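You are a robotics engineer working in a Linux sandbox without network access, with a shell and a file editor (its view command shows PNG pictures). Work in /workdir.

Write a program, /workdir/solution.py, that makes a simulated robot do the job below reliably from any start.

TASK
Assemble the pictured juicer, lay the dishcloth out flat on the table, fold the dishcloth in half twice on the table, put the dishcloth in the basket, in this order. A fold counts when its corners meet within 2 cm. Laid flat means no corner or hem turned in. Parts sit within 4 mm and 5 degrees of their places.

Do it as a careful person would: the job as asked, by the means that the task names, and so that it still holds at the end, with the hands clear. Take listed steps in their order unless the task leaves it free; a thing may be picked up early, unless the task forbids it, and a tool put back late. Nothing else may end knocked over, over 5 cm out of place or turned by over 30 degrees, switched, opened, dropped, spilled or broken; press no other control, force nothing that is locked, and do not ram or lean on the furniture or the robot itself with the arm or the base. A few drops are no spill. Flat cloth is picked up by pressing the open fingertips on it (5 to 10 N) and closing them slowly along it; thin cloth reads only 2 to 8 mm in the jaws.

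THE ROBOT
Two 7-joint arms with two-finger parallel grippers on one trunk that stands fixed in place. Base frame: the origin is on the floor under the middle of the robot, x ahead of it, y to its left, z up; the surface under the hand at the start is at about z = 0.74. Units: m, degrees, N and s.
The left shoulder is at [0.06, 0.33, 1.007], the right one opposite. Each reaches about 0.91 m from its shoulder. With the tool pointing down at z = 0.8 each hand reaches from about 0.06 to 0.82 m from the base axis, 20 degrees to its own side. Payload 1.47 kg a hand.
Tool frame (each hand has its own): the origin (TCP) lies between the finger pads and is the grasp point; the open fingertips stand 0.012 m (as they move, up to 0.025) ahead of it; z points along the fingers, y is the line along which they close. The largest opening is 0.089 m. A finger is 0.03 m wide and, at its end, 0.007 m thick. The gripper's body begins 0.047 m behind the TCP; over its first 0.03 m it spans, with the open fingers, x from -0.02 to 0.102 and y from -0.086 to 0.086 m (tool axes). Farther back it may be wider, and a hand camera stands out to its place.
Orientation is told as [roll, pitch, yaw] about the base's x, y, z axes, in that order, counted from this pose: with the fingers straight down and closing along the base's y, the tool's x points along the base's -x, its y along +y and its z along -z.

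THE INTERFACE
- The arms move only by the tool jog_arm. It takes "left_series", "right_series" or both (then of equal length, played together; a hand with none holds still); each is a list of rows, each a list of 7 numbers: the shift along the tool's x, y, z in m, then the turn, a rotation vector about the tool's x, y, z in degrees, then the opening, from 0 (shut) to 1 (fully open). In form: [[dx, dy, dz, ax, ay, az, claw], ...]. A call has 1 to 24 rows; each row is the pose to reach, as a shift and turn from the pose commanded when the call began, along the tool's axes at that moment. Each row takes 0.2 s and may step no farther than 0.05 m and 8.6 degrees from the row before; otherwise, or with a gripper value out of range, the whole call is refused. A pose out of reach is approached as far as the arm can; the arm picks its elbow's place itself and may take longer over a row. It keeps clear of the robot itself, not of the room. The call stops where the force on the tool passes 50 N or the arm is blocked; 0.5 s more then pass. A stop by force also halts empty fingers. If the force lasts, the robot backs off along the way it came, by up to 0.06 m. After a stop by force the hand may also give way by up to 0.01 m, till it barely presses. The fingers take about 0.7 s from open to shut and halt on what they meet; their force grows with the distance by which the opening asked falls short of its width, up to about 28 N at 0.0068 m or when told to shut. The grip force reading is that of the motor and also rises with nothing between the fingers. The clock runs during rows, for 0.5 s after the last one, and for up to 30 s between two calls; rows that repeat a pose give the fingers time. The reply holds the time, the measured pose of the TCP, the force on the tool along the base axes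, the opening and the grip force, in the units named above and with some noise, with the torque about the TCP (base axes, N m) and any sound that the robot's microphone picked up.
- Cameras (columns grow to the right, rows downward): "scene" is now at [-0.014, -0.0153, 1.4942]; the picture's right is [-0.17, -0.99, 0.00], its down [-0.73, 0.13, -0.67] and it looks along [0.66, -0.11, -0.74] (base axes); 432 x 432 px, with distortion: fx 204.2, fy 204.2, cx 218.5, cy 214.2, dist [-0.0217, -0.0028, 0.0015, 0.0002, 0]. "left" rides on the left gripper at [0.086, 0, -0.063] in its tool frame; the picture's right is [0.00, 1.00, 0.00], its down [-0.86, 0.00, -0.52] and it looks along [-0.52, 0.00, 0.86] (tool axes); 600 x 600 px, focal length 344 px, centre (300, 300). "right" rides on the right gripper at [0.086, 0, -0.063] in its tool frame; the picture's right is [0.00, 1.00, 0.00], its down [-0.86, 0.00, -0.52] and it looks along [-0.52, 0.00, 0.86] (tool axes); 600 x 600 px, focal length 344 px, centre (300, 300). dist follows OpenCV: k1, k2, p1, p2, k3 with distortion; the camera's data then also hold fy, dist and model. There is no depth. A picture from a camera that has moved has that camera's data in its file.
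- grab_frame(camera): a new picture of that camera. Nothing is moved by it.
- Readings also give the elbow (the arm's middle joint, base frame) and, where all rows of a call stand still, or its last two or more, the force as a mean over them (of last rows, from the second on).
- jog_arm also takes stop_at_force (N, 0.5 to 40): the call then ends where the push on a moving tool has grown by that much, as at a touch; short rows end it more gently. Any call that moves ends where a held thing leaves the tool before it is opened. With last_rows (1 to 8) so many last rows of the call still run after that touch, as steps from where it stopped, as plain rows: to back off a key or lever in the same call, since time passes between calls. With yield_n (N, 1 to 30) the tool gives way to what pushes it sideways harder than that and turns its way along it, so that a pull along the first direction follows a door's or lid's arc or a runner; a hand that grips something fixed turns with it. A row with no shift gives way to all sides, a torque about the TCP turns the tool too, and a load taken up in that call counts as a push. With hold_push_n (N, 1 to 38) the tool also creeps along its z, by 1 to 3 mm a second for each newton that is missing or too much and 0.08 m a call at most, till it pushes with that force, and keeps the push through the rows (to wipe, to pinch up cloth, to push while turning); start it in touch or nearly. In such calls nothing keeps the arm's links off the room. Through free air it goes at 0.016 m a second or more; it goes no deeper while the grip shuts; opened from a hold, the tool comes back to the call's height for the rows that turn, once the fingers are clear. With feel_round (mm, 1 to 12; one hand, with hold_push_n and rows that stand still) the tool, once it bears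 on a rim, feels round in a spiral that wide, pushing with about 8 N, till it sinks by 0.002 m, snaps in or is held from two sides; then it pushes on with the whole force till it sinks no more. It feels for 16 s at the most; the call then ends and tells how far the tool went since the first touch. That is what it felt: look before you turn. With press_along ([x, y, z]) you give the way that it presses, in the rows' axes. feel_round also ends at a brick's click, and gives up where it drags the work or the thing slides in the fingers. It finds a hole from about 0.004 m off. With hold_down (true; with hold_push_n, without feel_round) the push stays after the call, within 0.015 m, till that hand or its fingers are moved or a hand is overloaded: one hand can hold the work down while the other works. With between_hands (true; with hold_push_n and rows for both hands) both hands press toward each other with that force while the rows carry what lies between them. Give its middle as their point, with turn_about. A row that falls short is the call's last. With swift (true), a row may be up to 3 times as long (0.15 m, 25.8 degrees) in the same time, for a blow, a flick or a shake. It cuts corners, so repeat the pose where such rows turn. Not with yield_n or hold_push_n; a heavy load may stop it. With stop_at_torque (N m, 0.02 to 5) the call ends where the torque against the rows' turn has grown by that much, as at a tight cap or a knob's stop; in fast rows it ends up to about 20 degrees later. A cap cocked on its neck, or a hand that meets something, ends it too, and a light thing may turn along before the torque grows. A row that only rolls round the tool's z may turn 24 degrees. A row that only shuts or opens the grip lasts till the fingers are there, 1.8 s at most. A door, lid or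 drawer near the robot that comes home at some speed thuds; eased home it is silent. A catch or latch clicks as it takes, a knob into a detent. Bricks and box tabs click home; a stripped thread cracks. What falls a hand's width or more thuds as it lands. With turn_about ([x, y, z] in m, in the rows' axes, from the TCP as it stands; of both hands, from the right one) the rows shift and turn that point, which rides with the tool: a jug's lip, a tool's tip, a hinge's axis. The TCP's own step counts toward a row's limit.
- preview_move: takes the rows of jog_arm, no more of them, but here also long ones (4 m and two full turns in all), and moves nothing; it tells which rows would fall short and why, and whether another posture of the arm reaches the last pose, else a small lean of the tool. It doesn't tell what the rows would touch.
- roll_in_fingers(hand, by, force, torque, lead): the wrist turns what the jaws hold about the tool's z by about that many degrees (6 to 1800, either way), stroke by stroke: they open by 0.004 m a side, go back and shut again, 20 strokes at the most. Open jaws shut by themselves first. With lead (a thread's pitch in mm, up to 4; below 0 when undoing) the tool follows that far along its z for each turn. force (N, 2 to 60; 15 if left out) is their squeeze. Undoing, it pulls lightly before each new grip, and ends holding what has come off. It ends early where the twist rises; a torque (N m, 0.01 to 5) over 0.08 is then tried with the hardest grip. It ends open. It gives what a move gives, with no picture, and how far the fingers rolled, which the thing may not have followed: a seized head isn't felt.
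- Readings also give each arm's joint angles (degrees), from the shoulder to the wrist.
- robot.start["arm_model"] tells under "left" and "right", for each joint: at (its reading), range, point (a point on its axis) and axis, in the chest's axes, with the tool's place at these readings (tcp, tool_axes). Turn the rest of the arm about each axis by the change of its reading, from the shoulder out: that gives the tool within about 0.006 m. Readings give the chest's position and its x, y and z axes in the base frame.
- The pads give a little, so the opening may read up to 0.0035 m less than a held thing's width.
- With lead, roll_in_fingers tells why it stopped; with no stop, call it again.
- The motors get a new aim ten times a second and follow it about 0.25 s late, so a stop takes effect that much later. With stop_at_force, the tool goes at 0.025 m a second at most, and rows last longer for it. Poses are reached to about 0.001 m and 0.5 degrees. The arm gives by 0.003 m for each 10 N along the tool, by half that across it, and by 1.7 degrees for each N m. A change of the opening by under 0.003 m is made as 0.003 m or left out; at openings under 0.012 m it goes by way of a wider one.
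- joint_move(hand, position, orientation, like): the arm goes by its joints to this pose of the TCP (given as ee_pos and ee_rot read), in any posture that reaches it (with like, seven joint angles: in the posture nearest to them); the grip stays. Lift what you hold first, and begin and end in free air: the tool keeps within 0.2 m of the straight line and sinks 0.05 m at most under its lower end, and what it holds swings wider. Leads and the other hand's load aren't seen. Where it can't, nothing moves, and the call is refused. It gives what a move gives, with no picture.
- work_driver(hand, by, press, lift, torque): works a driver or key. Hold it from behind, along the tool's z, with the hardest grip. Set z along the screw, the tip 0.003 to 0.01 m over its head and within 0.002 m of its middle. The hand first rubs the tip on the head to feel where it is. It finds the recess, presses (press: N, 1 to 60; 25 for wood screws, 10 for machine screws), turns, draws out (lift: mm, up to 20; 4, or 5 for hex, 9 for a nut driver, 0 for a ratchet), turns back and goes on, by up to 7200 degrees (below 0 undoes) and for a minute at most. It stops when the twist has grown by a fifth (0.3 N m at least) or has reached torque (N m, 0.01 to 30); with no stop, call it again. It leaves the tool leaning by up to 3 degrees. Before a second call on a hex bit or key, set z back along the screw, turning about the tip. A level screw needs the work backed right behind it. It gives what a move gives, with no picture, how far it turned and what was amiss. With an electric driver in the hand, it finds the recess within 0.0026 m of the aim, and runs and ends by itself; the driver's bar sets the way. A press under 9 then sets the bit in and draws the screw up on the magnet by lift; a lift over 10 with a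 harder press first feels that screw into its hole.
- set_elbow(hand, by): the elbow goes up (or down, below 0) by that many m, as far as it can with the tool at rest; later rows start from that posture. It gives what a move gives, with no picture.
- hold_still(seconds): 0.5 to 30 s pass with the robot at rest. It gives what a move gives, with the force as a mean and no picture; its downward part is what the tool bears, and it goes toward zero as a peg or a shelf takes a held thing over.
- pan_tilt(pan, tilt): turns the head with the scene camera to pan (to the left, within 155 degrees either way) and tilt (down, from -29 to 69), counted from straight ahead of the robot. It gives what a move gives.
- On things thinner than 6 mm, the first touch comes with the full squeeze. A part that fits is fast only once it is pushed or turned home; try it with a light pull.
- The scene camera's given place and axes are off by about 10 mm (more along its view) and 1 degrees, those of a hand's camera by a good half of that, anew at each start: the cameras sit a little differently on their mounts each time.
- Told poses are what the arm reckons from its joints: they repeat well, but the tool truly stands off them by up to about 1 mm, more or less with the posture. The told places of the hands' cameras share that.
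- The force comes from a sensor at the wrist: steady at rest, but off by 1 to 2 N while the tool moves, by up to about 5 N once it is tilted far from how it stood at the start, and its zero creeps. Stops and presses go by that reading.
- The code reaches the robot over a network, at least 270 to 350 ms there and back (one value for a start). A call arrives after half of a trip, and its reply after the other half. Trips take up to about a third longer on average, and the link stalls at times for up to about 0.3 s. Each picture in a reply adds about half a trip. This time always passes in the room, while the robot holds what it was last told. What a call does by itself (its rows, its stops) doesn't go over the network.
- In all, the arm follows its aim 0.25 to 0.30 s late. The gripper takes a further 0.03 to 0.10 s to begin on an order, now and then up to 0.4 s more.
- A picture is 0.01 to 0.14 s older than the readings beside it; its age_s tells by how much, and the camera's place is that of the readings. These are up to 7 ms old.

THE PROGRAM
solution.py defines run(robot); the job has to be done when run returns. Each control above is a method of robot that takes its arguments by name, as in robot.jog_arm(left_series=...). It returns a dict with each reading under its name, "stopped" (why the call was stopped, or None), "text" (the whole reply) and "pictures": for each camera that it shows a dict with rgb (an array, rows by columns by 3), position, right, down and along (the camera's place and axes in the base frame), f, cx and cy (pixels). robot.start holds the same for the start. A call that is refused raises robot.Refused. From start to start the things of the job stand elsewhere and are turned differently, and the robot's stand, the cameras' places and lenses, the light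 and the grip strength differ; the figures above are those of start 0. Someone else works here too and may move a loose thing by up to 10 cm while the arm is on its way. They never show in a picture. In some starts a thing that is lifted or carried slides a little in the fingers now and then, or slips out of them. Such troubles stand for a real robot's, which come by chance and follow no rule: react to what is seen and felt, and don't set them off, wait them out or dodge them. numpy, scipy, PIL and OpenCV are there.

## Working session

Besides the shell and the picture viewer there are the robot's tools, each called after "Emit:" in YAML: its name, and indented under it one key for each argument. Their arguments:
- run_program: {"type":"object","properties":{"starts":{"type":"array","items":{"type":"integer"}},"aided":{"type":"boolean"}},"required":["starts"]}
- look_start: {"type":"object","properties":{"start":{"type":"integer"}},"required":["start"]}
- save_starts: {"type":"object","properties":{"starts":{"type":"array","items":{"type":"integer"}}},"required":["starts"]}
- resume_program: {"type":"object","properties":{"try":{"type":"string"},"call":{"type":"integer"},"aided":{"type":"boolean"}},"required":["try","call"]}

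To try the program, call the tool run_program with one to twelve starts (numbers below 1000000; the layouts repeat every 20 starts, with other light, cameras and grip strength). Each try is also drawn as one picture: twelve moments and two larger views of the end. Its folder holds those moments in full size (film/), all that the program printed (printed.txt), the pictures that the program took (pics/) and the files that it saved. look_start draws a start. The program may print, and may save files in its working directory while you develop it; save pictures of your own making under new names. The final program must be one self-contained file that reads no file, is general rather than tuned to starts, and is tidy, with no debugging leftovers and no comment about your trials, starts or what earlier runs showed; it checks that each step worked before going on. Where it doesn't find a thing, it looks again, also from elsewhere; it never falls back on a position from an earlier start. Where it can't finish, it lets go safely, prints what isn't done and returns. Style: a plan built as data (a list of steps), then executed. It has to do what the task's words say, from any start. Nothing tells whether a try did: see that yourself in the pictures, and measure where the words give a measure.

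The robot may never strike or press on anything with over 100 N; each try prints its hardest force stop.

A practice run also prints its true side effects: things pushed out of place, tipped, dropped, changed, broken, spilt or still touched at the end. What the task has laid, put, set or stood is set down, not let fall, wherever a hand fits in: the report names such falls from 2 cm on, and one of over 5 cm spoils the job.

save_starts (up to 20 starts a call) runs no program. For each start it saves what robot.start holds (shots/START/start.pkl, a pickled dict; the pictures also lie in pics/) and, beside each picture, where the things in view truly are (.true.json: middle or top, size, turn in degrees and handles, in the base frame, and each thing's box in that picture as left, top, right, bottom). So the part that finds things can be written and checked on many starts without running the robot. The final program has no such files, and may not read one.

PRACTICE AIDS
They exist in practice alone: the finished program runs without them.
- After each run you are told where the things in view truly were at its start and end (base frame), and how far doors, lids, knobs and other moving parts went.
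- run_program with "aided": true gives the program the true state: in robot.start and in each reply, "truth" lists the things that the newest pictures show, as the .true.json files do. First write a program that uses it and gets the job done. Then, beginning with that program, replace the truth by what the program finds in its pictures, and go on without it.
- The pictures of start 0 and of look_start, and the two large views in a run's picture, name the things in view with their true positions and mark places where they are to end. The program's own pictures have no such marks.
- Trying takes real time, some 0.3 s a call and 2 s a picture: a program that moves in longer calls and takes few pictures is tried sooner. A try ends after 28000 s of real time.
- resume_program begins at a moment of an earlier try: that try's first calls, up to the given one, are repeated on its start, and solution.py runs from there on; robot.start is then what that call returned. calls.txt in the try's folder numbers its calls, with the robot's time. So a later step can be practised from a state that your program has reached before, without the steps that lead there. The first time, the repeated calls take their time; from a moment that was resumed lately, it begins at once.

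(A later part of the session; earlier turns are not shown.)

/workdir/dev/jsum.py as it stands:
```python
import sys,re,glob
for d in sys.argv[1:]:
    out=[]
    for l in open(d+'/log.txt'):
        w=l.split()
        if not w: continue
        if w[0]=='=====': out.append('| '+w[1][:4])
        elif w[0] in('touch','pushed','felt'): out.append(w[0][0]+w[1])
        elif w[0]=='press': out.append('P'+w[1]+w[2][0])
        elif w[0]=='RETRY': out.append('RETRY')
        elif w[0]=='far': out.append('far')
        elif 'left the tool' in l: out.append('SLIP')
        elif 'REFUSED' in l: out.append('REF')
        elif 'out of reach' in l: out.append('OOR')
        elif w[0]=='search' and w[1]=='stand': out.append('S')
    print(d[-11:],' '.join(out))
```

Emit:
run_program:
  starts: [81,82,86,87,88,89,91,93,94,95,96,99]
  aided: true

```text
start 81: the program ran to its end; ended at 1292 s after 553 calls; force stops 0; side effects: none; picture: runs/055_start81/film.png
truly, at the start (base frame, m): juicer stand middle [0.458, 0.15, 0.754], turned 21.0 degrees; juice cup middle [0.63, 0.48, 0.781], turned 11.0 degrees; pip strainer middle [0.454, 0.47, 0.757], turned -89.0 degrees; pulp sieve middle [0.651, 0.135, 0.753], turned 15.0 degrees; lemon cone middle [0.52, 0.352, 0.771], turned -89.0 degrees; dust dome middle [0.637, 0.335, 0.778], turned -89.0 degrees; lime cone middle [0.461, 0.302, 0.761], turned -89.0 degrees; dome grip middle [0.425, 0.366, 0.755], turned -89.0 degrees; dishcloth middle [0.515, -0.263, 0.755], its own corners [[0.676, -0.249, 0.741], [0.618, -0.372, 0.741], [0.367, -0.291, 0.741], [0.464, -0.093, 0.741]], 44% lying open; table top [0.735, 0.315, 0.74], turned 90.0 degrees; linen tray top [0.839, -0.284, 0.745], turned -103.0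 degrees; draining tray middle [0.544, 0.404, 0.746], turned -89.0 degrees
truly, at the end (base frame, m): juicer stand middle [0.459, 0.15, 0.754], turned 21.0 degrees; juice cup middle [0.459, 0.132, 0.793], turned -88.0 degrees; pip strainer middle [0.457, 0.15, 0.832], turned 174.0 degrees; pulp sieve middle [0.458, 0.15, 0.836], turned 97.0 degrees; lemon cone middle [0.458, 0.15, 0.85], turned 53.0 degrees; dust dome middle [0.456, 0.15, 0.869], turned -174.0 degrees; dome grip middle [0.456, 0.15, 0.902], turned -175.0 degrees; dishcloth middle [0.8, -0.279, 0.749], its own corners [[0.756, -0.174, 0.747], [0.751, -0.172, 0.752], [0.754, -0.168, 0.751], [0.756, -0.171, 0.749]], 26% lying open; table top [0.735, 0.315, 0.74], turned 90.0 degrees; linen tray top [0.801, -0.283, 0.745], turned -102.0 degrees
done

start 82: the program ran to its end; ended at 781 s after 349 calls; force stops 0; side effects: none; picture: runs/055_start82/film.png
truly, at the start (base frame, m): juicer stand middle [0.43, 0.047, 0.754], turned -60.0 degrees; juice cup middle [0.573, 0.429, 0.781], turned 12.0 degrees; pip strainer middle [0.397, 0.419, 0.757], turned -88.0 degrees; pulp sieve middle [0.64, 0.087, 0.753], turned 80.0 degrees; lemon cone middle [0.464, 0.301, 0.771], turned -88.0 degrees; dust dome middle [0.581, 0.284, 0.778], turned -88.0 degrees; lime cone middle [0.405, 0.251, 0.761], turned -88.0 degrees; dome grip middle [0.368, 0.314, 0.755], turned -88.0 degrees; dishcloth middle [0.467, -0.27, 0.755], its own corners [[0.623, -0.24, 0.741], [0.557, -0.403, 0.741], [0.338, -0.27, 0.741], [0.417, -0.104, 0.741]], 45% lying open; table top [0.685, 0.265, 0.74], turned 90.0 degrees; linen tray top [0.742, -0.302, 0.745], turned -81.0 degrees; draining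 tray middle [0.487, 0.354, 0.746], turned -88.0 degrees; basket middle [0.742, -0.302, 0.76], turned -81.0 degrees
truly, at the end (base frame, m): juicer stand middle [0.43, 0.047, 0.754], turned -60.0 degrees; juice cup middle [0.43, 0.028, 0.793], turned -90.0 degrees; pip strainer middle [0.43, 0.045, 0.832], turned 168.0 degrees; pulp sieve middle [0.431, 0.045, 0.836], turned 91.0 degrees; lemon cone middle [0.43, 0.043, 0.85], turned 46.0 degrees; dust dome middle [0.43, 0.044, 0.869], turned -178.0 degrees; dome grip middle [0.43, 0.044, 0.902], turned -177.0 degrees; dishcloth middle [0.746, -0.296, 0.749], its own corners [[0.668, -0.208, 0.747], [0.665, -0.211, 0.748], [0.656, -0.218, 0.748], [0.675, -0.21, 0.746]], 27% lying open; table top [0.685, 0.265, 0.74], turned 90.0 degrees; linen tray top [0.742, -0.302, 0.745], turned -81.0 degrees
done

start 86: the program ran to its end; ended at 827 s after 341 calls; force stops 0; side effects: none; picture: runs/055_start86/film.png
truly, at the start (base frame, m): juicer stand middle [0.442, -0.045, 0.754], turned -112.0 degrees; juice cup middle [0.583, 0.335, 0.781], turned 10.0 degrees; pip strainer middle [0.407, 0.33, 0.757], turned -90.0 degrees; pulp sieve middle [0.615, -0.029, 0.753], turned -109.0 degrees; lemon cone middle [0.47, 0.21, 0.771], turned -90.0 degrees; dust dome middle [0.587, 0.19, 0.778], turned -90.0 degrees; lime cone middle [0.41, 0.162, 0.761], turned -90.0 degrees; dome grip middle [0.375, 0.226, 0.755], turned -90.0 degrees; dishcloth middle [0.471, -0.455, 0.75], its own corners [[0.592, -0.414, 0.741], [0.554, -0.567, 0.741], [0.348, -0.469, 0.741], [0.396, -0.295, 0.741]], 45% lying open; table top [0.685, 0.165, 0.74], turned 90.0 degrees; linen tray top [0.85, -0.393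, 0.745], turned -72.0 degrees; draining tray middle [0.495, 0.262, 0.746], turned -90.0 degrees
truly, at the end (base frame, m): juicer stand middle [0.444, -0.047, 0.754], turned -112.0 degrees; juice cup middle [0.444, -0.065, 0.793], turned -86.0 degrees; pip strainer middle [0.444, -0.039, 0.84], turned -179.0 degrees; pulp sieve middle [0.443, -0.042, 0.844], turned -89.0 degrees; lemon cone middle [0.47, 0.21, 0.771], turned -90.0 degrees; dust dome middle [0.587, 0.19, 0.778], turned -90.0 degrees; lime cone middle [0.421, 0.095, 0.753], turned 47.0 degrees; dome grip middle [0.375, 0.226, 0.755], turned -90.0 degrees; dishcloth middle [0.471, -0.455, 0.75], its own corners [[0.592, -0.414, 0.741], [0.554, -0.567, 0.741], [0.348, -0.469, 0.741], [0.396, -0.295, 0.741]], 45% lying open; linen tray top [0.85, -0.393, 0.745], turned -72.0 degrees; draining tray middle [0.495, 0.262, 0.746], turned -90.0 degrees; leaflet middle [0.809, 0.028, 0.873], turned -86.0 degrees
could not fit the lime cone: the lime cone does not sit in its place
could not fit the lime cone: the lime cone does not sit in its place
could not fit the lime cone: the lime cone does not sit in its place
not done: fit the lime cone; fit the lemon cone; fit the dome; fit the grip; find the dishcloth and the basket; lay the dishcloth out flat; fold the dishcloth once; fold the dishcloth again; put the dishcloth in the basket; take the hands clear

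start 87: the program ran to its end; ended at 479 s after 223 calls; force stops 0; side effects: lp small is still touched; picture: runs/055_start87/film.png
truly, at the start (base frame, m): juicer stand middle [0.309, -0.029, 0.754], turned -41.0 degrees; juice cup middle [0.483, 0.335, 0.781], turned 10.0 degrees; pip strainer middle [0.285, 0.326, 0.757], turned -76.0 degrees; pulp sieve middle [0.484, 0.0, 0.753], turned 141.0 degrees; lemon cone middle [0.37, 0.21, 0.771], turned -90.0 degrees; dust dome middle [0.487, 0.19, 0.778], turned -90.0 degrees; lime cone middle [0.31, 0.162, 0.761], turned -90.0 degrees; dome grip middle [0.275, 0.226, 0.755], turned -90.0 degrees; dishcloth middle [0.393, -0.446, 0.753], its own corners [[0.54, -0.395, 0.741], [0.481, -0.569, 0.741], [0.271, -0.444, 0.741], [0.318, -0.287, 0.741]], 44% lying open; table top [0.585, 0.165, 0.74], turned 90.0 degrees; linen tray top [0.698, -0.414, 0.745], turned -78.0 degrees; draining tray middle [0.395, 0.262, 0.746], turned -90.0 degrees; leaflet middle [0.705, 0.111, 0.873], turned -94.0 degrees
truly, at the end (base frame, m): juicer stand middle [0.309, -0.029, 0.754], turned -41.0 degrees; juice cup middle [0.311, -0.046, 0.793], turned -82.0 degrees; pip strainer middle [0.309, -0.029, 0.832], turned -148.0 degrees; pulp sieve middle [0.309, -0.028, 0.836], turned 103.0 degrees; lemon cone middle [0.37, 0.21, 0.771], turned -90.0 degrees; dust dome middle [0.487, 0.19, 0.778], turned -90.0 degrees; lime cone middle [0.173, -0.054, 0.746], turned -11.0 degrees; dome grip middle [0.275, 0.226, 0.755], turned -90.0 degrees; dishcloth middle [0.393, -0.446, 0.753], its own corners [[0.54, -0.395, 0.741], [0.481, -0.569, 0.741], [0.271, -0.444, 0.741], [0.318, -0.287, 0.741]],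 44% lying open; table top [0.585, 0.165, 0.74], turned 90.0 degrees; linen tray top [0.698, -0.414, 0.745], turned -78.0 degrees; draining tray middle [0.395, 0.262, 0.746], turned -90.0 degrees; leaflet middle [0.821, 0.123, 0.873], turned -116.0 degrees
could not fit the lime cone: the lime cone is not to be seen standing anywhere
could not fit the lime cone: the lime cone is not to be seen standing anywhere
could not fit the lime cone: the lime cone is not to be seen standing anywhere
not done: fit the lime cone; fit the lemon cone; fit the dome; fit the grip; find the dishcloth and the basket; lay the dishcloth out flat; fold the dishcloth once; fold the dishcloth again; put the dishcloth in the basket; take the hands clear

start 88: the program ran to its end; ended at 1272 s after 552 calls; force stops 1, the hardest at 50 N; side effects: none; picture: runs/055_start88/film.png
truly, at the start (base frame, m): juicer stand middle [0.386, 0.048, 0.754], turned -89.0 degrees; juice cup middle [0.47, 0.43, 0.781], turned 10.0 degrees; pip strainer middle [0.295, 0.425, 0.757], turned -90.0 degrees; pulp sieve middle [0.53, 0.093, 0.753], turned 83.0 degrees; lemon cone middle [0.357, 0.305, 0.771], turned -90.0 degrees; dust dome middle [0.474, 0.285, 0.778], turned -90.0 degrees; lime cone middle [0.297, 0.257, 0.761], turned -90.0 degrees; dome grip middle [0.262, 0.322, 0.755], turned -90.0 degrees; dishcloth middle [0.362, -0.258, 0.752], its own corners [[0.523, -0.241, 0.741], [0.454, -0.385, 0.741], [0.238, -0.25, 0.741], [0.302, -0.087, 0.741]], 47% lying open; table top [0.585, 0.265, 0.74], turned 90.0 degrees; linen tray top [0.657, -0.336, 0.745], turned -109.0 degrees; draining tray middle [0.382, 0.357, 0.746], turned -90.0 degrees; basket middle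 [0.657, -0.336, 0.76], turned -109.0 degrees; leaflet middle [0.718, 0.111, 0.873], turned -96.0 degrees
truly, at the end (base frame, m): juicer stand middle [0.386, 0.049, 0.754], turned -89.0 degrees; juice cup middle [0.391, 0.03, 0.793], turned -77.0 degrees; pip strainer middle [0.386, 0.047, 0.832], turned -165.0 degrees; pulp sieve middle [0.387, 0.047, 0.836], turned 119.0 degrees; lemon cone middle [0.387, 0.047, 0.85], turned 56.0 degrees; dust dome middle [0.386, 0.047, 0.869], turned -174.0 degrees; dome grip middle [0.386, 0.047, 0.902], turned 167.0 degrees; dishcloth middle [0.346, -0.264, 0.749], its own corners [[0.357, -0.115, 0.742], [0.326, -0.36, 0.741], [0.362, -0.461, 0.745], [0.393, -0.162, 0.758]], 36% lying open; table top [0.585, 0.265, 0.74], turned 90.0 degrees; linen tray top [0.667, -0.337, 0.745], turned -108.0 degrees; basket middle [0.667, -0.337, 0.76], turned -108.0 degrees; draining tray middle [0.382, 0.357, 0.746], turned -90.0 degrees
could not fold the dishcloth again: the corners of the second fold do not meet
RuntimeError: rounds

start 89: the program ran to its end; ended at 850 s after 392 calls; force stops 3, the hardest at 59 N; side effects: none; picture: runs/055_start89/film.png
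truly, at the start (base frame, m): juicer stand middle [0.295, 0.149, 0.754], turned 10.0 degrees; juice cup middle [0.473, 0.539, 0.781], turned 5.0 degrees; pip strainer middle [0.298, 0.548, 0.757], turned -95.0 degrees; pulp sieve middle [0.498, 0.202, 0.753], turned -2.0 degrees; lemon cone middle [0.35, 0.423, 0.771], turned -95.0 degrees; dust dome middle [0.465, 0.394, 0.778], turned -95.0 degrees; lime cone middle [0.286, 0.381, 0.761], turned -95.0 degrees; dishcloth middle [0.376, -0.181, 0.755], its own corners [[0.505, -0.173, 0.741], [0.451, -0.309, 0.741], [0.264, -0.155, 0.741], [0.333, -0.008, 0.741]], 42% lying open; table top [0.585, 0.365, 0.74], turned 90.0 degrees; linen tray top [0.695, -0.234, 0.745], turned -62.0 degrees; draining tray middle [0.38, 0.473, 0.746], turned -95.0 degrees; leaflet middle [0.713, 0.235, 0.873], turned -91.0 degrees; basket middle [0.695, -0.234, 0.76], turned -62.0 degrees
truly, at the end (base frame, m): juicer stand middle [0.295, 0.149, 0.754], turned 10.0 degrees; juice cup middle [0.296, 0.131, 0.793], turned -89.0 degrees; pip strainer middle [0.296, 0.15, 0.832], turned 134.0 degrees; pulp sieve middle [0.296, 0.149, 0.836], turned -87.0 degrees; lemon cone middle [0.296, 0.149, 0.85], turned 47.0 degrees; dust dome middle [0.295, 0.149, 0.869], turned 164.0 degrees; dome grip middle [0.295, 0.149, 0.902], turned 130.0 degrees; dishcloth middle [0.614, -0.3, 0.768], its own corners [[0.661, -0.231, 0.753], [0.595, -0.237, 0.754], [0.425, -0.346, 0.741], [0.619, -0.306, 0.746]], 29% lying open; table top [0.585, 0.365, 0.74], turned 90.0 degrees; linen tray top [0.695, -0.234, 0.745], turned -62.0 degrees; basket middle [0.695, -0.234, 0.76], turned -62.0 degrees; draining tray middle [0.38, 0.473, 0.746], turned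 -95.0 degrees
RuntimeError: rounds

start 91: the program ran to its end; ended at 995 s after 430 calls; force stops 0; side effects: none; picture: runs/055_start91/film.png
truly, at the start (base frame, m): juicer stand middle [0.308, -0.037, 0.754], turned -59.0 degrees; juice cup middle [0.465, 0.34, 0.781], turned 11.0 degrees; pip strainer middle [0.289, 0.33, 0.757], turned -89.0 degrees; pulp sieve middle [0.478, -0.001, 0.753], turned -6.0 degrees; lemon cone middle [0.355, 0.212, 0.771], turned -89.0 degrees; dust dome middle [0.473, 0.195, 0.778], turned -89.0 degrees; lime cone middle [0.296, 0.162, 0.761], turned -89.0 degrees; dome grip middle [0.26, 0.225, 0.755], turned -89.0 degrees; dishcloth middle [0.39, -0.387, 0.757], its own corners [[0.493, -0.309, 0.741], [0.507, -0.481, 0.741], [0.284, -0.439, 0.742], [0.269, -0.26, 0.741]], 41% lying open; table top [0.585, 0.165, 0.74], turned 90.0 degrees; linen tray top [0.706, -0.408, 0.745], turned -86.0 degrees; draining tray middle [0.379, 0.264, 0.746], turned -89.0 degrees; leaflet middle [0.717, -0.022, 0.873], turned -93.0 degrees
truly, at the end (base frame, m): juicer stand middle [0.336, 0.013, 0.754], turned -17.0 degrees; juice cup middle [0.377, 0.124, 0.796], turned 65.0 degrees; pip strainer middle [0.376, 0.456, 0.759], turned -75.0 degrees; pulp sieve middle [0.303, 0.22, 0.791], turned -155.0 degrees; lemon cone middle [0.304, 0.21, 0.773], turned -24.0 degrees; dust dome middle [0.281, 0.218, 0.783], turned 97.0 degrees; lime cone middle [0.376, 0.457, 0.767], turned -76.0 degrees; dome grip middle [0.259, 0.218, 0.76], turned 99.0 degrees; dishcloth middle [0.704, -0.405, 0.749], its own corners [[0.632, -0.312, 0.749], [0.628, -0.313, 0.751], [0.62, -0.32, 0.752], [0.634, -0.318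, 0.746]], 27% lying open; table top [0.585, 0.165, 0.74], turned 90.0 degrees; linen tray top [0.706, -0.408, 0.745], turned -86.0 degrees
done

start 93: the program ran to its end; ended at 900 s after 396 calls; force stops 0; side effects: none; picture: runs/055_start93/film.png
truly, at the start (base frame, m): juicer stand middle [0.338, 0.189, 0.754], turned -56.0 degrees; juice cup middle [0.517, 0.537, 0.781], turned 9.0 degrees; pip strainer middle [0.341, 0.535, 0.757], turned -91.0 degrees; pulp sieve middle [0.567, 0.175, 0.753], turned -162.0 degrees; lemon cone middle [0.402, 0.414, 0.771], turned -91.0 degrees; dust dome middle [0.519, 0.392, 0.778], turned -91.0 degrees; lime cone middle [0.342, 0.367, 0.761], turned -91.0 degrees; dome grip middle [0.307, 0.431, 0.755], turned -91.0 degrees; dishcloth middle [0.429, -0.123, 0.754], its own corners [[0.557, -0.08, 0.741], [0.528, -0.253, 0.741], [0.331, -0.115, 0.741], [0.354, 0.04, 0.741]], 46% lying open; table top [0.635, 0.365, 0.74], turned 90.0 degrees; linen tray top [0.777, -0.225, 0.745], turned -116.0 degrees; draining tray middle [0.428, 0.465, 0.746], turned -91.0 degrees; leaflet middle [0.761, 0.226, 0.873], turned -87.0 degrees
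truly, at the end (base frame, m): juicer stand middle [0.338, 0.189, 0.754], turned -56.0 degrees; juice cup middle [0.34, 0.17, 0.793], turned -88.0 degrees; pip strainer middle [0.34, 0.188, 0.832], turned 157.0 degrees; pulp sieve middle [0.34, 0.188, 0.836], turned -83.0 degrees; lemon cone middle [0.339, 0.188, 0.85], turned 51.0 degrees; dust dome middle [0.34, 0.188, 0.869], turned 166.0 degrees; dome grip middle [0.34, 0.188, 0.902], turned 177.0 degrees; dishcloth middle [0.779, -0.222, 0.749], its own corners [[0.761, -0.109, 0.748], [0.758, -0.106, 0.753], [0.764, -0.103, 0.754], [0.765, -0.108, 0.751]], 27% lying open; table top [0.635, 0.365, 0.74], turned 90.0 degrees; linen tray top [0.777, -0.225, 0.745], turned -116.0 degrees; draining tray middle [0.428, 0.465, 0.746], turned -91.0 degrees
done

start 94: the program ran to its end; ended at 857 s after 390 calls; force stops 0; side effects: none; picture: runs/055_start94/film.png
truly, at the start (base frame, m): juicer stand middle [0.407, -0.016, 0.754], turned 102.0 degrees; juice cup middle [0.572, 0.338, 0.781], turned 15.0 degrees; pip strainer middle [0.397, 0.317, 0.757], turned -85.0 degrees; pulp sieve middle [0.581, 0.02, 0.753], turned 16.0 degrees; lemon cone middle [0.47, 0.203, 0.771], turned -85.0 degrees; dust dome middle [0.588, 0.193, 0.778], turned -85.0 degrees; lime cone middle [0.415, 0.15, 0.761], turned -85.0 degrees; dome grip middle [0.374, 0.211, 0.755], turned -85.0 degrees; dishcloth middle [0.469, -0.451, 0.752], its own corners [[0.62, -0.45, 0.741], [0.521, -0.569, 0.742], [0.386, -0.416, 0.741], [0.437, -0.276, 0.741]], 43% lying open; table top [0.685, 0.165, 0.74], turned 90.0 degrees; linen tray top [0.869, -0.412, 0.745], turned -61.0 degrees; draining tray middle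 [0.491, 0.257, 0.746], turned -85.0 degrees
truly, at the end (base frame, m): juicer stand middle [0.407, -0.017, 0.754], turned 102.0 degrees; juice cup middle [0.408, -0.036, 0.793], turned -87.0 degrees; pip strainer middle [0.406, -0.018, 0.832], turned -167.0 degrees; pulp sieve middle [0.407, -0.018, 0.836], turned 98.0 degrees; lemon cone middle [0.407, -0.017, 0.85], turned -17.0 degrees; dust dome middle [0.406, -0.017, 0.869], turned -155.0 degrees; dome grip middle [0.406, -0.017, 0.902], turned 165.0 degrees; dishcloth middle [0.818, -0.403, 0.752], its own corners [[0.745, -0.339, 0.748], [0.732, -0.324, 0.751], [0.733, -0.316, 0.746], [0.739, -0.319, 0.746]], 26% lying open; table top [0.685, 0.165, 0.74], turned 90.0 degrees; linen tray top [0.829, -0.405, 0.745], turned -85.0 degrees
done

start 95: the program ran to its end; ended at 1062 s after 440 calls; force stops 0; side effects: none; picture: runs/055_start95/film.png
truly, at the start (base frame, m): juicer stand middle [0.445, 0.125, 0.754], turned 157.0 degrees; juice cup middle [0.583, 0.485, 0.781], turned 10.0 degrees; pip strainer middle [0.407, 0.48, 0.757], turned -90.0 degrees; pulp sieve middle [0.608, 0.15, 0.753], turned 68.0 degrees; lemon cone middle [0.47, 0.36, 0.771], turned -90.0 degrees; dust dome middle [0.587, 0.34, 0.778], turned -90.0 degrees; lime cone middle [0.41, 0.312, 0.761], turned -90.0 degrees; dome grip middle [0.375, 0.376, 0.755], turned -90.0 degrees; dishcloth middle [0.495, -0.279, 0.757], its own corners [[0.625, -0.249, 0.741], [0.574, -0.412, 0.741], [0.396, -0.264, 0.743], [0.439, -0.12, 0.741]], 39% lying open; table top [0.685, 0.315, 0.74], turned 90.0 degrees; linen tray top [0.882, -0.25, 0.745], turned -74.0 degrees; draining tray middle [0.495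, 0.412, 0.746], turned -90.0 degrees
truly, at the end (base frame, m): juicer stand middle [0.444, 0.124, 0.754], turned 158.0 degrees; juice cup middle [0.446, 0.106, 0.793], turned -81.0 degrees; pip strainer middle [0.442, 0.123, 0.832], turned 180.0 degrees; pulp sieve middle [0.443, 0.123, 0.836], turned -62.0 degrees; lemon cone middle [0.443, 0.122, 0.85], turned 55.0 degrees; dust dome middle [0.442, 0.122, 0.869], turned -171.0 degrees; dome grip middle [0.442, 0.122, 0.902], turned 156.0 degrees; dishcloth middle [0.361, -0.257, 0.746], its own corners [[0.39, -0.425, 0.76], [0.336, -0.044, 0.747], [0.512, -0.106, 0.742], [0.339, -0.419, 0.741]], 53% lying open; table top [0.685, 0.315, 0.74], turned 90.0 degrees; linen tray top [0.882, -0.25, 0.745], turned -74.0 degrees; draining tray middle [0.495, 0.412, 0.746], turned -90.0 degrees
could not fold the dishcloth once: the corners of the first fold do not meet
RuntimeError: rounds

start 96: the program ran to its end; ended at 1035 s after 450 calls; force stops 0; side effects: none; picture: runs/055_start96/film.png
truly, at the start (base frame, m): juicer stand middle [0.491, 0.149, 0.754], turned -65.0 degrees; juice cup middle [0.602, 0.499, 0.781], turned 83.0 degrees; pip strainer middle [0.458, 0.508, 0.757], turned 8.0 degrees; pulp sieve middle [0.663, 0.125, 0.753], turned -31.0 degrees; lemon cone middle [0.517, 0.365, 0.771], turned -92.0 degrees; dust dome middle [0.634, 0.34, 0.778], turned -92.0 degrees; lime cone middle [0.456, 0.319, 0.761], turned -92.0 degrees; dome grip middle [0.423, 0.384, 0.755], turned -92.0 degrees; dishcloth middle [0.53, -0.284, 0.754], its own corners [[0.666, -0.26, 0.741], [0.625, -0.404, 0.741], [0.438, -0.269, 0.745], [0.462, -0.117, 0.741]], 41% lying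 open; table top [0.735, 0.315, 0.74], turned 90.0 degrees; linen tray top [0.838, -0.242, 0.745], turned -81.0 degrees; draining tray middle [0.544, 0.416, 0.746], turned -92.0 degrees
truly, at the end (base frame, m): juicer stand middle [0.491, 0.149, 0.754], turned -65.0 degrees; juice cup middle [0.492, 0.129, 0.793], turned -87.0 degrees; pip strainer middle [0.492, 0.147, 0.832], turned -108.0 degrees; pulp sieve middle [0.492, 0.146, 0.836], turned 94.0 degrees; lemon cone middle [0.492, 0.145, 0.85], turned 46.0 degrees; dust dome middle [0.492, 0.145, 0.869], turned -179.0 degrees; dome grip middle [0.492, 0.145, 0.902], turned 166.0 degrees; dishcloth middle [0.803, -0.24, 0.749], its own corners [[0.754, -0.132, 0.748], [0.753, -0.133, 0.751], [0.745, -0.141, 0.756], [0.753, -0.137, 0.746]], 26% lying open; table top [0.735, 0.315, 0.74], turned 90.0 degrees; linen tray top [0.801, -0.25, 0.745], turned -100.0 degrees
done

start 99: the program ran to its end; ended at 1031 s after 440 calls; force stops 0; side effects: none; picture: runs/055_start99/film.png
truly, at the start (base frame, m): juicer stand middle [0.413, 0.077, 0.754], turned -124.0 degrees; juice cup middle [0.533, 0.435, 0.781], turned 10.0 degrees; pip strainer middle [0.357, 0.43, 0.757], turned -90.0 degrees; pulp sieve middle [0.576, 0.105, 0.753], turned 104.0 degrees; lemon cone middle [0.42, 0.31, 0.771], turned -90.0 degrees; dust dome middle [0.537, 0.29, 0.778], turned -90.0 degrees; lime cone middle [0.36, 0.262, 0.761], turned -90.0 degrees; dome grip middle [0.325, 0.326, 0.755], turned -90.0 degrees; dishcloth middle [0.445, -0.348, 0.752], its own corners [[0.573, -0.275, 0.741], [0.535, -0.451, 0.741], [0.328, -0.372, 0.741], [0.359, -0.2, 0.741]], 45% lying open; table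 top [0.635, 0.265, 0.74], turned 90.0 degrees; linen tray top [0.683, -0.264, 0.745], turned -93.0 degrees; draining tray middle [0.445, 0.362, 0.746], turned -90.0 degrees
truly, at the end (base frame, m): juicer stand middle [0.413, 0.077, 0.754], turned -124.0 degrees; juice cup middle [0.415, 0.059, 0.793], turned -89.0 degrees; pip strainer middle [0.416, 0.077, 0.832], turned 167.0 degrees; pulp sieve middle [0.416, 0.078, 0.836], turned 92.0 degrees; lemon cone middle [0.416, 0.077, 0.85], turned 47.0 degrees; dust dome middle [0.416, 0.078, 0.869], turned -178.0 degrees; dome grip middle [0.416, 0.078, 0.902], turned -178.0 degrees; dishcloth middle [0.394, -0.253, 0.741], its own corners [[0.245, -0.057, 0.741], [0.252, -0.446, 0.745], [0.544, -0.445, 0.741], [0.54, -0.062, 0.751]], 100% lying open; table top [0.635, 0.265, 0.74], turned 90.0 degrees; linen tray top [0.691, -0.266, 0.745], turned -96.0 degrees; basket middle [0.691, -0.266, 0.76], turned -96.0 degrees; draining tray middle [0.445, 0.362, 0.746], turned -90.0 degrees
RuntimeError: rounds
```

```bash
cd /workdir; python3 dev/sum.py 55; python3 dev/jsum.py runs/055* | cut -c1-330; cat dev/lg.py
```

```text
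81 0.44@173 [0.281] 0.96@207 [0.306] 1.0@239 1.0@249 [0.277] 1.0@281 [0.258] 0.99@313 !@324 stopped in row 2 (left hand): the held t [0.219] 0.87@352 [0.263] 1.0@384 1.0@394 [0.244] 1.0@426 1.0@436 FLAT@436 open 1.0 up 0/0/3/12 sides 293/393/297/391 F1@455 4/15 w3.9 oor@500 F2@507 7 w6.0 IN@551 7 wall 2237 sim 1291.7
82 0.45@177 [0.246] 0.94@211 [0.285] 1.0@243 FLAT@243 open 1.0 up 5/2/0/11 sides 294/387/296/391 F1@263 6/7 w3.8 F2@315 8 w6.3 IN@347 21 wall 1505 sim 781.1
86 !!@208 TROUBLE the lime cone does not sit in its place !!@307 TROUBLE the lime cone does not sit in its place !!@341 TROUBLE the lime cone does not sit in its place wall 1222 sim 826.6
87 !!@159 TROUBLE the lime cone is not to be seen standing anywhere !!@191 TROUBLE the lime cone is not to be seen standing anywhere !!@223 TROUBLE the lime cone is not to be seen standing anywhere wall 702 sim 478.8
88 0.47@166 [0.283] oor@187 0.41@214 [0.152] oor@236 oor@238 !@239 stopped in row 4 (left hand): the force 0.51@251 !!@277 SLIP the left hand has not got hold of the dishcloth 0.5@294 [0.235] 0.95@328 [0.287] 0.96@370 [0.293] 0.98@402 [0.269] oor@420 0.99@434 1.0@448 FLAT@448 open 1.0 up 12/11/4/7 sides 297/390/296/393 F1@467 9/11 w3.6 !!@519 TROUBLE the corners of the second fold do not meet F2@524 34 0.28@528 draw 0.36@552 !!RuntimeError: rounds wall 2277 sim 1271.5
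89 0.42@175 !!@175 SLIP the right hand cannot reach a pose 0.42@189 [0.287] oor@215 0.37@229 oor@238 oor@241 oor@242 !!@242 SLIP the left hand is held up on its way 0.37@259 oor@268 oor@269 oor@271 oor@272 !!@272 SLIP the left hand is held up on its way oor@274 0.37@289 !@294 stopped in row 19 (right hand): the forc oor@301 !@307 stopped in row 10 (left hand): the force !!@307 SLIP a hand is held up with the dishcloth !@309 stopped (right hand): the force on the t oor@310 oor@311 0.28@325 [0.393] oor@344 oor@345 !@346 stopped in row 4 (left hand): the held t 0.26@360 0.26@365 !!@375 SLIP the left hand has not got hold of the dishcloth 0.29@392 !!RuntimeError: rounds wall 1647 sim 849.5
91 0.41@162 [0.242] 0.9@196 [0.252] !@214 stopped in row 19 (left hand): the arm w oor@215 oor@216 0.69@228 oor@237 oor@240 oor@241 !!@241 SLIP the left hand is held up on its way 0.67@258 [0.359] oor@278 0.98@292 [0.322] oor@311 oor@312 1.0@324 FLAT@324 open 1.0 up 3/2/0/2 sides 297/391/294/395 F1@344 5/7 w4.1 F2@396 10 w6.1 IN@428 15 wall 1851 sim 994.7
93 oor@117 0.46@180 [0.258] 0.93@215 [0.298] 0.99@249 [0.277] 1.0@281 1.0@291 FLAT@291 open 1.0 up 0/0/0/10 sides 295/396/296/386 F1@310 2/13 w3.6 F2@362 13 w5.6 IN@394 9 wall 1732 sim 899.6
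94 0.43@174 [0.262] 0.88@208 [0.292] 0.99@240 [0.288] 1.0@272 FLAT@272 open 1.0 up 5/2/0/5 sides 294/390/295/393 F1@292 5/10 w4.0 F2@344 10 w6.4 IN@388 26 wall 1643 sim 857.1
95 0.39@177 [0.331] oor@197 0.61@211 [0.337] oor@231 0.71@245 [0.295] 0.65@279 [0.263] 0.96@313 [0.320] 1.0@345 FLAT@345 open 1.0 up 3/11/10/3 sides 299/393/291/389 !!@364 TROUBLE the corners of the first fold do not meet F1@369 12/15 0.51@373 [0.380] 0.5@406 [0.370] oor@426 0.53@440 !!RuntimeError: rounds wall 2019 sim 1060.8
96 0.41@222 [0.266] 0.53@256 [0.358] 0.97@291 [0.285] 1.0@323 1.0@333 FLAT@333 open 1.0 up 8/0/3/16 sides 295/392/293/391 F1@352 6/10 w4.4 oor@396 oor@397 F2@404 15 w6.7 IN@448 15 wall 1798 sim 1035.0
99 0.45@167 [0.279] oor@200 oor@202 0.63@213 [0.310] oor@232 0.33@247 [0.180] 0.75@283 !@301 stopped in row 2 (left hand): the held t !@308 stopped in row 2 (left hand): the held t [0.363] 0.62@336 [0.367] oor@355 1.0@369 [0.289] 0.98@403 [0.263] 1.0@435 1.0@440 !!RuntimeError: rounds wall 1901 sim 1030.2
055_start81 S | cup t0.3 | stra t0.2 | siev t-0.3 | lime t13.8 f1.7 P-1.0T | lemo t0.2 | dome t0.4 | grip t11.9 f2.3 P-0.4T far far far far far SLIP far far
055_start82 S | cup t0.6 | stra t0.0 | siev t0.4 | lime t15.7 f1.5 P-1.1T | lemo t-0.3 | dome t0.2 | grip t12.2 f2.5 P-0.4T far far
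055_start86 S | cup t0.4 | stra t1.6 | siev t4.7 f0.6 | lime t23.3 f15.9 RETRY t23.6 f9.9 RETRY t23.4 f9.4 RETRY t23.9 f10.7 RETRY t23.0 f17.2 RETRY t24.3 f16.6 RETRY | lime t24.7 f16.9 RETRY RETRY far t16.9 f10.4 RETRY t21.6 f10.4 RETRY SLIP RETRY far RETRY | lime RETRY RETRY RETRY RETRY RETRY RETRY
055_start87 S | cup t0.3 | stra RETRY far t0.1 | siev t0.1 | lime t16.1 f4.5 SLIP RETRY far S far S far S far S | lime far far S far far S | lime far far S far far S
055_start88 S | cup t0.8 | stra t-0.2 | siev t-0.2 | lime t12.8 f2.2 P-1.1T | lemo t0.1 | dome t0.1 | grip t11.2 f1.3 P-0.9T far far REF far far far far far far far
055_start89 S | cup t-0.3 | stra t0.1 | siev t-0.1 | lime t13.7 f1.6 P-1.4T | lemo t0.1 | dome t-0.2 | grip t12.6 f2.0 P-0.4T far far far REF far REF far REF far SLIP REF far far
055_start91 S | cup t7.8 p-0.1 | stra t-0.1 | siev t-0.3 | lime t1.2 P-1.2T | lemo t0.1 | dome t0.1 | grip t12.6 f2.6 P-0.9T far far far REF far far
055_start93 S | cup RETRY far t0.3 | stra t0.2 | siev t-0.5 | lime t13.1 f1.7 P-1.2T | lemo t-0.1 | dome t0.0 | grip t12.0 f2.4 P-0.5T far far far
055_start94 S | cup t-0.1 | stra t-0.2 | siev t-0.1 | lime t13.4 f1.2 P-1.2T | lemo t0.1 | dome t-0.3 | grip t11.4 f2.3 P-0.8T far far far
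055_start95 S | cup t8.3 p-0.1 | stra t-0.1 | siev t0.0 | lime t14.4 f2.9 P-1.3T | lemo t-0.0 | dome t-0.2 | grip t5.2 f-3.6 P-0.6T far far far far far far far far
055_start96 S | cup t8.1 p1.9 | stra t-0.1 | siev RETRY far t0.0 | lime t15.4 f8.3 RETRY t16.0 f4.1 RETRY t14.9 f1.8 P-1.4T | lemo t-0.1 | dome t0.1 | grip t12.7 f2.5 P-0.4T far far far
055_start99 S | cup t0.5 | stra t-0.1 | siev t-0.1 | lime t13.9 f1.6 P-1.3T | lemo t-0.2 | dome t-0.2 | grip t12.4 f1.8 P-0.5T far far far far SLIP SLIP far far far far
"""lg.py RUN START [from_call [to_call]] : compact log"""
import sys,re,glob
d=glob.glob(f'/workdir/runs/{int(sys.argv[1]):03d}_start{sys.argv[2]}')[0]
a=int(sys.argv[3]) if len(sys.argv)>3 else 0; b=int(sys.argv[4]) if len(sys.argv)>4 else 10**6
n=0
for l in open(d+'/log.txt'):
    m=re.match(r'  #(\d+)',l)
    if m: n=int(m[1])
    if not a<=n<=b or ' pic ' in l: continue
    l=re.sub(r"'press_along': \[[^\]]*\]",'',l.rstrip()); l=re.sub(r'(\d\.\d{3})\d+',r'\1',l) if not m else l
    l=l.replace(', ',' ').replace("'",'').replace('[0.','[.').replace(' 0.',' .').replace('-0.','-.').replace('jog_a','j')
    print(l[:260])
```

```bash
cd /workdir; python3 dev/lg.py 55 91 196 242 | cut -c1-250
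```

```text
look (OUT area .102 whole 1 size .367 .294 [(0.227 -.547 .87) (0.52 -.52 .75) (0.501 -.173 .2) (0.214 -.181 .71)] (CLOTH [[.492 -.19 .741] [.518 -.522 .742] [.227 -.548 .746] [.213 -.196 .741]] .9 .763))
rect [-.030 -.000 -.048 -.007] -.008 .016 [(0.71) (0.87) (0.75) (0.2)]
far (([ .490 -.221]) ([ .518 -.490]) (0.763) True)
  #197 461.5 j 15  r [.5025 -.4811 .8452] [2.0 .0 95.2] F[.0 -1.3 .0] w0.0422
below right [ .518 -.490] (([ .518 -.490]) (0.91)) (CLOTH [[.492 -.19 .741] [.518 -.522 .742] [.227 -.548 .746] [.213 -.196 .741]] .9 .763)
  #199 463.9 j 5  r [.5026 -.48 .7762] [2.2 -.1 95.7] F[.0 -1.2 .1] w0.0422
  #200 469.0 j 21 {hold_push_n: 8} r [.4847 -.4829 .766] [1.7 .3 95.6] F[1.42 -.82 7.76] w0.0024
  #201 470.3 j 2  r [.4816 -.4828 .7731] [2.2 .0 95.6] F[.2 -1.0 .1] w0.0024
pinched [(right .002)] (CLOTH [[.5 -.181 .751] [.491 -.522 .749] [.231 -.551 .746] [.213 -.196 .741]] .88 .765)
  #202 476.8 j 24  l [.475 -.1728 .979] [2.0 -.4 97.8] F[-.2 .2 .1] w0.0425
  #203 478.9 j 5  l [.4764 -.2329 .8437] [2.0 -.1 94.5] F[-.5 .1 -.3] w0.0425
below left [ .490 -.221] (([ .499 -.220]) (0.91)) (CLOTH [[.5 -.181 .751] [.491 -.522 .75] [.231 -.551 .746] [.213 -.196 .741]] .88 .765)
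  #205 482.1 j 5  l [.4856 -.2399 .7778] [2.0 5.8 93.4] F[-.4 .5 .2] w0.0425
  #206 487.2 j 21 {hold_push_n: 8} l [.4685 -.2418 .7663] [1.5 6.3 93.5] F[2.56 .48 8.18] w0.0024
  #207 488.4 j 2  l [.4647 -.2408 .773] [2.0 6.0 93.4] F[-.6 .2 .4] w0.0024
pinched [(left .002)] (CLOTH [[.495 -.189 .75] [.491 -.522 .75] [.231 -.551 .746] [.213 -.195 .741]] .85 .765)
  #208 493.0 j 18  l [.3554 -.1665 1.1562] [.2 2.1 96.1] F[-.52 .51 .24] w0.0024 r [.3796 -.3967 1.1528] [-1.4 -2.3 95.8] F[-.44 -.43 .15] w0.0024
  #209 494.3 hold_ 0 {seconds: .5} l [.3555 -.1666 1.1563] [.2 2.1 96.1] F[-.35 .16 -.05] w0.0024
hung .229 -.473 (CLOTH [[.399 -.165 1.102] [.39 -.436 1.128] [.379 -.439 .867] [.316 -.102 .868]] .13 1.147)
  #210 496.1 j 10 {stop_at_force: 3} l [.3537 -.1553 1.1567] [.2 2.5 96.0] F[-.2 -2.3 .0] w0.0024 r [.3807 -.4076 1.1528] [-1.4 -2.4 95.8] F[-.3 1.6 -.1] w0.0024 STOP stopped in row 3 (left hand): force
  #211 497.4 hold_ 0 {seconds: .5} l [.3548 -.1559 1.1556] [.1 2.1 96.0] F[-.11 -2.29 .08] w0.0024
stretched .251 2.478 (CLOTH [[.393 -.164 1.101] [.391 -.447 1.128] [.383 -.441 .865] [.332 -.092 .866]] .09 1.147)
  #212 500.9 j 13  l [.5701 -.2659 1.0467] [-20.5 22.0 86.0] F[-.65 -1.44 .19] w0.0024 r [.5792 -.5222 1.0479] [.0 -.1 90.1] F[.19 -.12 -.1] w0.0024
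over .344 (CLOTH [[.609 -.232 .983] [.586 -.562 1.024] [.578 -.558 .76] [.608 -.234 .758]] .11 1.044)
  #213 505.6 j 18  l [.2347 -.2753 .7733] [.1 -.2 90.3] F[-.7 .0 .3] w0.0024 r [.2355 -.522 .7709] [.0 -.1 90.1] F[-.1 -.9 -.1] w0.0024
laid (CLOTH [[.211 -.2 .756] [.243 -.562 .748] [.496 -.566 .741] [.476 -.177 .753]] .87 .767)
  #214 511.6 j 20  l [.1719 -.276 .7739] [-.1 .0 90.2] F[-.4 .1 .2] w0.0422 r [.1726 -.5224 .7708] [.0 .1 90.1] F[.2 -1.1 -.3] w0.0415 STOP stopped in row 19 (left hand): the arm was blocked (arm near the robots body)
  #215 512.8 j 4  l [.1723 -.276 .7748] [-.1 .0 90.2] F[-.3 .2 .3] w0.0422 r [.1727 -.5222 .7855] [-.1 .2 90.2] F[.0 -1.0 -.1] w0.0415  left hand OOR: row 1 (row 1: the arm would meet the robots body; short by .014 m and .0 degrees)
released (CLOTH [[.109 -.204 .753] [.19 -.566 .75] [.476 -.508 .741] [.374 -.132 .753]] .92 .767)
  #216 513.9 j 10  l [.1723 -.2759 .7748] [-.1 .0 90.2] F[-.2 .2 .2] w0.0422  left hand OOR: row 1 (row 1: the arm would meet the robots body; short by .025 m and .0 degrees)
  #217 516.8 joint 0  l [.2995 .5504 1.1202] [.2 .0 179.9] F[.2 .8 .4] w0.0422
  #218 520.4 j 9  r [.1713 -.522 1.0883] [.0 .1 90.1] F[.1 -.9 .0] w0.0415
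  #219 523.7 joint 0  r [.6059 -.4868 1.0889] [.1 41.3 -180.0] F[-.8 1.1 1.6] w0.0415
  #220 525.7 j 3  r [.6057 -.4873 1.0889] [.1 41.3 -179.9] F[-.9 1.27 1.7] w0.0887
  #222 528.2 joint 0  r [.5758 -.3262 1.0787] [.2 46.1 -179.8] F[-.8 1.5 1.9] w0.0887
basket .875 Basket(centre=([ .708 -.408]) yaw=-87)
  #224 530.7 j 2  r [.5752 -.3274 1.0998] [.1 46.1 -179.8] F[-1.1 1.3 1.7] w0.0887
  #225 533.7 joint 0  r [.3175 -.4362 1.1] [.0 16.0 179.7] F[-.5 -.1 .8] w0.0887
  #227 536.0 joint 0  r [.415 -.2748 1.07] [.0 .1 180.0] F[.1 -.7 -.2] w0.0887
look (OUT area .079 whole 1 size .365 .300 [(0.14 -.379 .67) (0.412 -.508 .86) (0.451 -.392 .07) (0.422 -.123 .79) (0.278 -.081 .63) (0.228 -.129 .69)] (CLOTH [[.269 -.097 .741] [.147 -.378 .751] [.41 -.511 .741] [.424 -.127 .753]] .69 .774))
rect [-.068  .006 -.010 -.143] -.035 .042 [(0.63) (0.67) (0.86) (0.79)]
far None
side .577 [ .140 -.378] 0 [ .411 -.507] 0
  #229 540.9 joint 0  r [.4082 -.4896 1.0228] [-2.0 .2 157.0] F[.1 -.9 .0] w0.0887
  #230 543.0 j 6  r [.4074 -.489 .8431] [-1.9 .0 157.1] F[-.3 -1.0 -.1] w0.0422
below right [ .411 -.507] (([ .411 -.508]) (0.94)) (CLOTH [[.269 -.097 .741] [.147 -.378 .751] [.41 -.511 .741] [.424 -.127 .753]] .69 .774)
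  #232 545.5 j 5  r [.4079 -.4902 .7756] [-1.9 -.1 157.1] F[-.3 -1.0 .2] w0.0422
  #233 550.6 j 21 {hold_push_n: 8} r [.4171 -.4729 .7659] [-2.2 .3 157.3] F[-.53 -2.78 7.47] w0.0024
  #234 552.0 j 2  r [.4156 -.4708 .7752] [-2.3 .1 157.4] F[-.2 -.9 .1] w0.0024
pinched [(right .002)] (CLOTH [[.269 -.097 .741] [.152 -.385 .752] [.425 -.474 .751] [.427 -.128 .752]] .66 .774)
  #235 553.7 j 4  r [.4162 -.4826 .7914] [-28.0 -11.2 160.2] F[.2 -1.3 .0] w0.0024
  #236 559.5 j 24  l [.3934 -.1806 1.0018] [-1.4 5.0 159.2] F[-.4 -.1 .1] w0.0422
  #237 561.8 j 12  l [.2316 -.2935 .982] [-1.7 5.9 155.4] F[-.4 -.3 .5] w0.0422  left hand OOR: row 6 (row 6: the arm would meet the other arm; short by .016 m and .0 degrees)
  #238 563.3 j 3  l [.2312 -.2923 1.0521] [-1.7 5.8 155.4] F[-.7 -.3 .6] w0.0422
  #239 joint_move REFUSED it found no way there; nothing moved
  #240 564.7 j 2  l [.2011 -.3015 1.0526] [-1.8 5.9 154.9] F[-.1 .8 .1] w0.0422  left hand OOR: row 1 (row 1: the arm would meet the other arm; short by .007 m and .0 degrees)
  #241 565.8 j 6  l [.2004 -.3015 1.0525] [-1.8 5.8 154.7] F[-.4 .0 .0] w0.0422  left hand OOR: row 1 (row 1: the arm would meet the other arm; short by .037 m and .0 degrees)
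SLIP the left hand is held up on its way
  #242 567.3 j 3  l [.2004 -.3015 1.0526] [-1.8 5.8 154.7] F[-.42 -.04 .04] w0.0422
```

View /workdir/runs/055_start91/film.png

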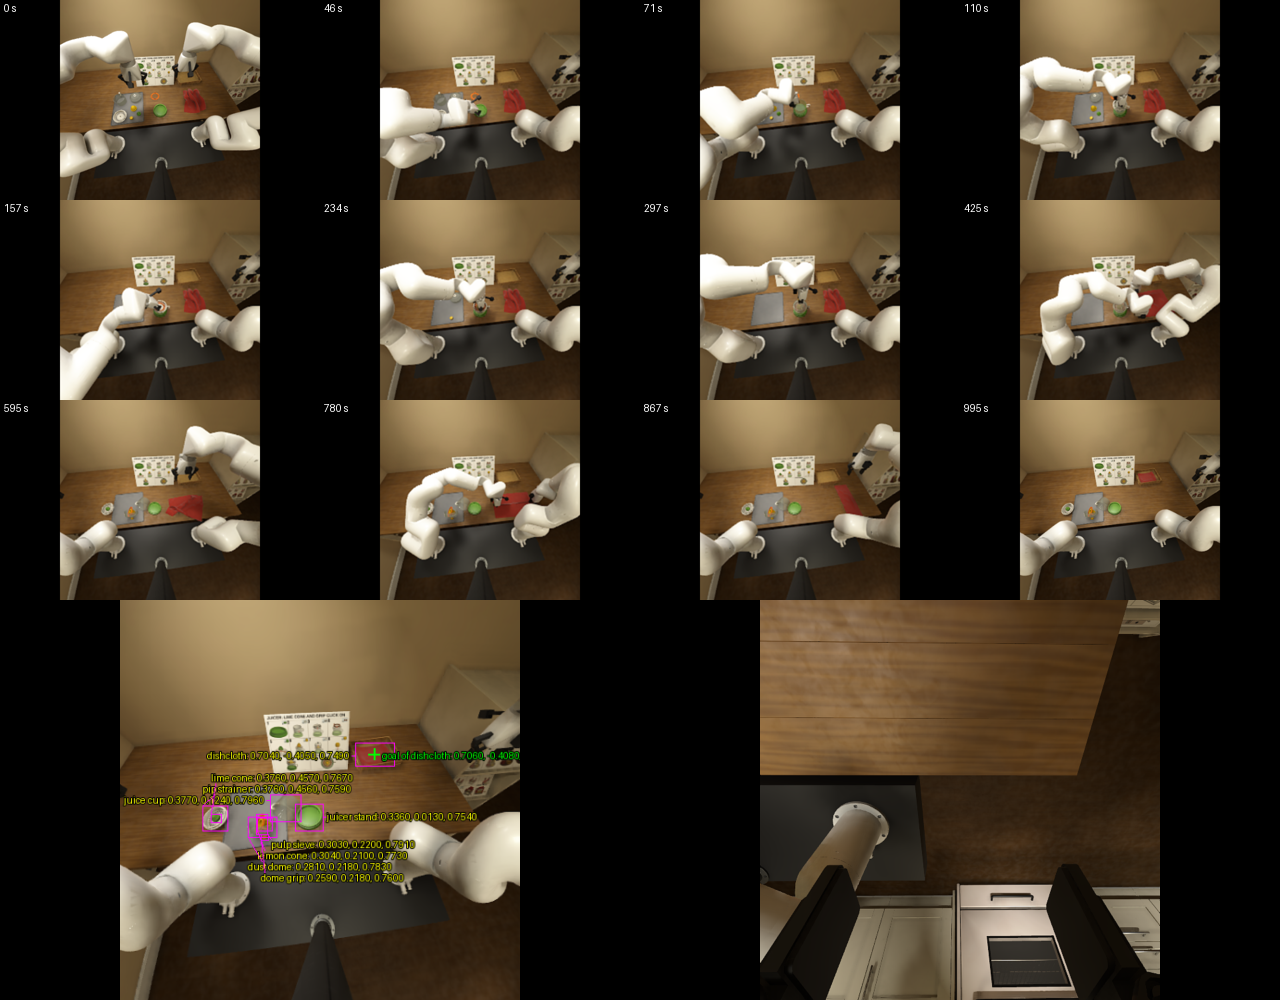

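```bash
cd /workdir; cat dev/sheet.py; python3 dev/sheet.py 55 88 89 95 99 s150
```

```text
"""sheet.py RUN [starts]: one row of top-down looks per start"""
exec(open('/workdir/dev/env.py').read())
import re
run=int(sys.argv[1]); rows=[]; sel=[a for a in sys.argv[2:] if a.isdigit()]; S=int(next((a[1:] for a in sys.argv[2:] if a[0]=='s'),200)); skip=int(next((a[1:] for a in sys.argv[2:] if a[0]=='k'),0))
for d in sorted(glob.glob(f'/workdir/runs/{run:03d}_start*'),key=lambda d:int(d.split('start')[1])):
    if sel and d.split('start')[1] not in sel: continue
    F=files(d,'right'); cam=camera(d,'right'); k=0; idx=[]
    for l in open(d+'/log.txt'):
        if 'pic right' in l: k+=1; n=re.match(r'  #(\d+)',l)[1]
        if l.startswith('look'): idx.append([k-1,n,l,None])
        if l.startswith('side') and idx: idx[-1][3]=[float(x) for x in re.findall(r'-?\d+\.\d*',l)[1:5]]
    off=len(F)-k; ims=[]
    for i,n,l,side in idx[skip:]:
        V=View(load(F[i-1+off]),*cam)
        P=np.array([[float(x) for x in m] for m in re.findall(r'\((-?[\d.]+), (-?[\d.]+), ([\d.]+)\)',l)]); c=(P[:,:2].min(0)+P[:,:2].max(0))/2
        g=Map(c,0.235,0.47/(S*2)); im=np.clip(g.of(V,V.rgb,0.742)[::-1,::-1]*1.25,0,255).astype(np.uint8).copy()
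        Q=lambda p:tuple(int(round(v)) for v in (g.xy.shape[0]-1-(np.array(p[:2])-g.origin)/g.step)[::-1])
        if side:
            for p in (side[:2],side[2:]): cv2.circle(im,Q(p),8,(0,255,0),2)
        m=re.search(r"'CLOTH', (\[\[.*\]\])",l)
        if m:
            for j,p in enumerate(eval(m[1])): cv2.putText(im,str(j),tuple(np.add(Q(p),(-6,6)).tolist()),0,.7,(0,255,255),2)
        cv2.putText(im,'%s @%s'%(d.split('start')[1],n),(5,24),0,.8,(255,255,255),2); ims.append(cv2.resize(im,(S,S),interpolation=cv2.INTER_AREA))
    rows.append(ims)
W=min(9,max(map(len,rows))); rows=[r[i:i+W] for r in rows for i in range(0,len(r),W)]
cv2.imwrite('/workdir/v/m.png',np.vstack([np.hstack(r+[np.zeros((S,S,3),np.uint8)]*(W-len(r))) for r in rows])[:,:,::-1])
```

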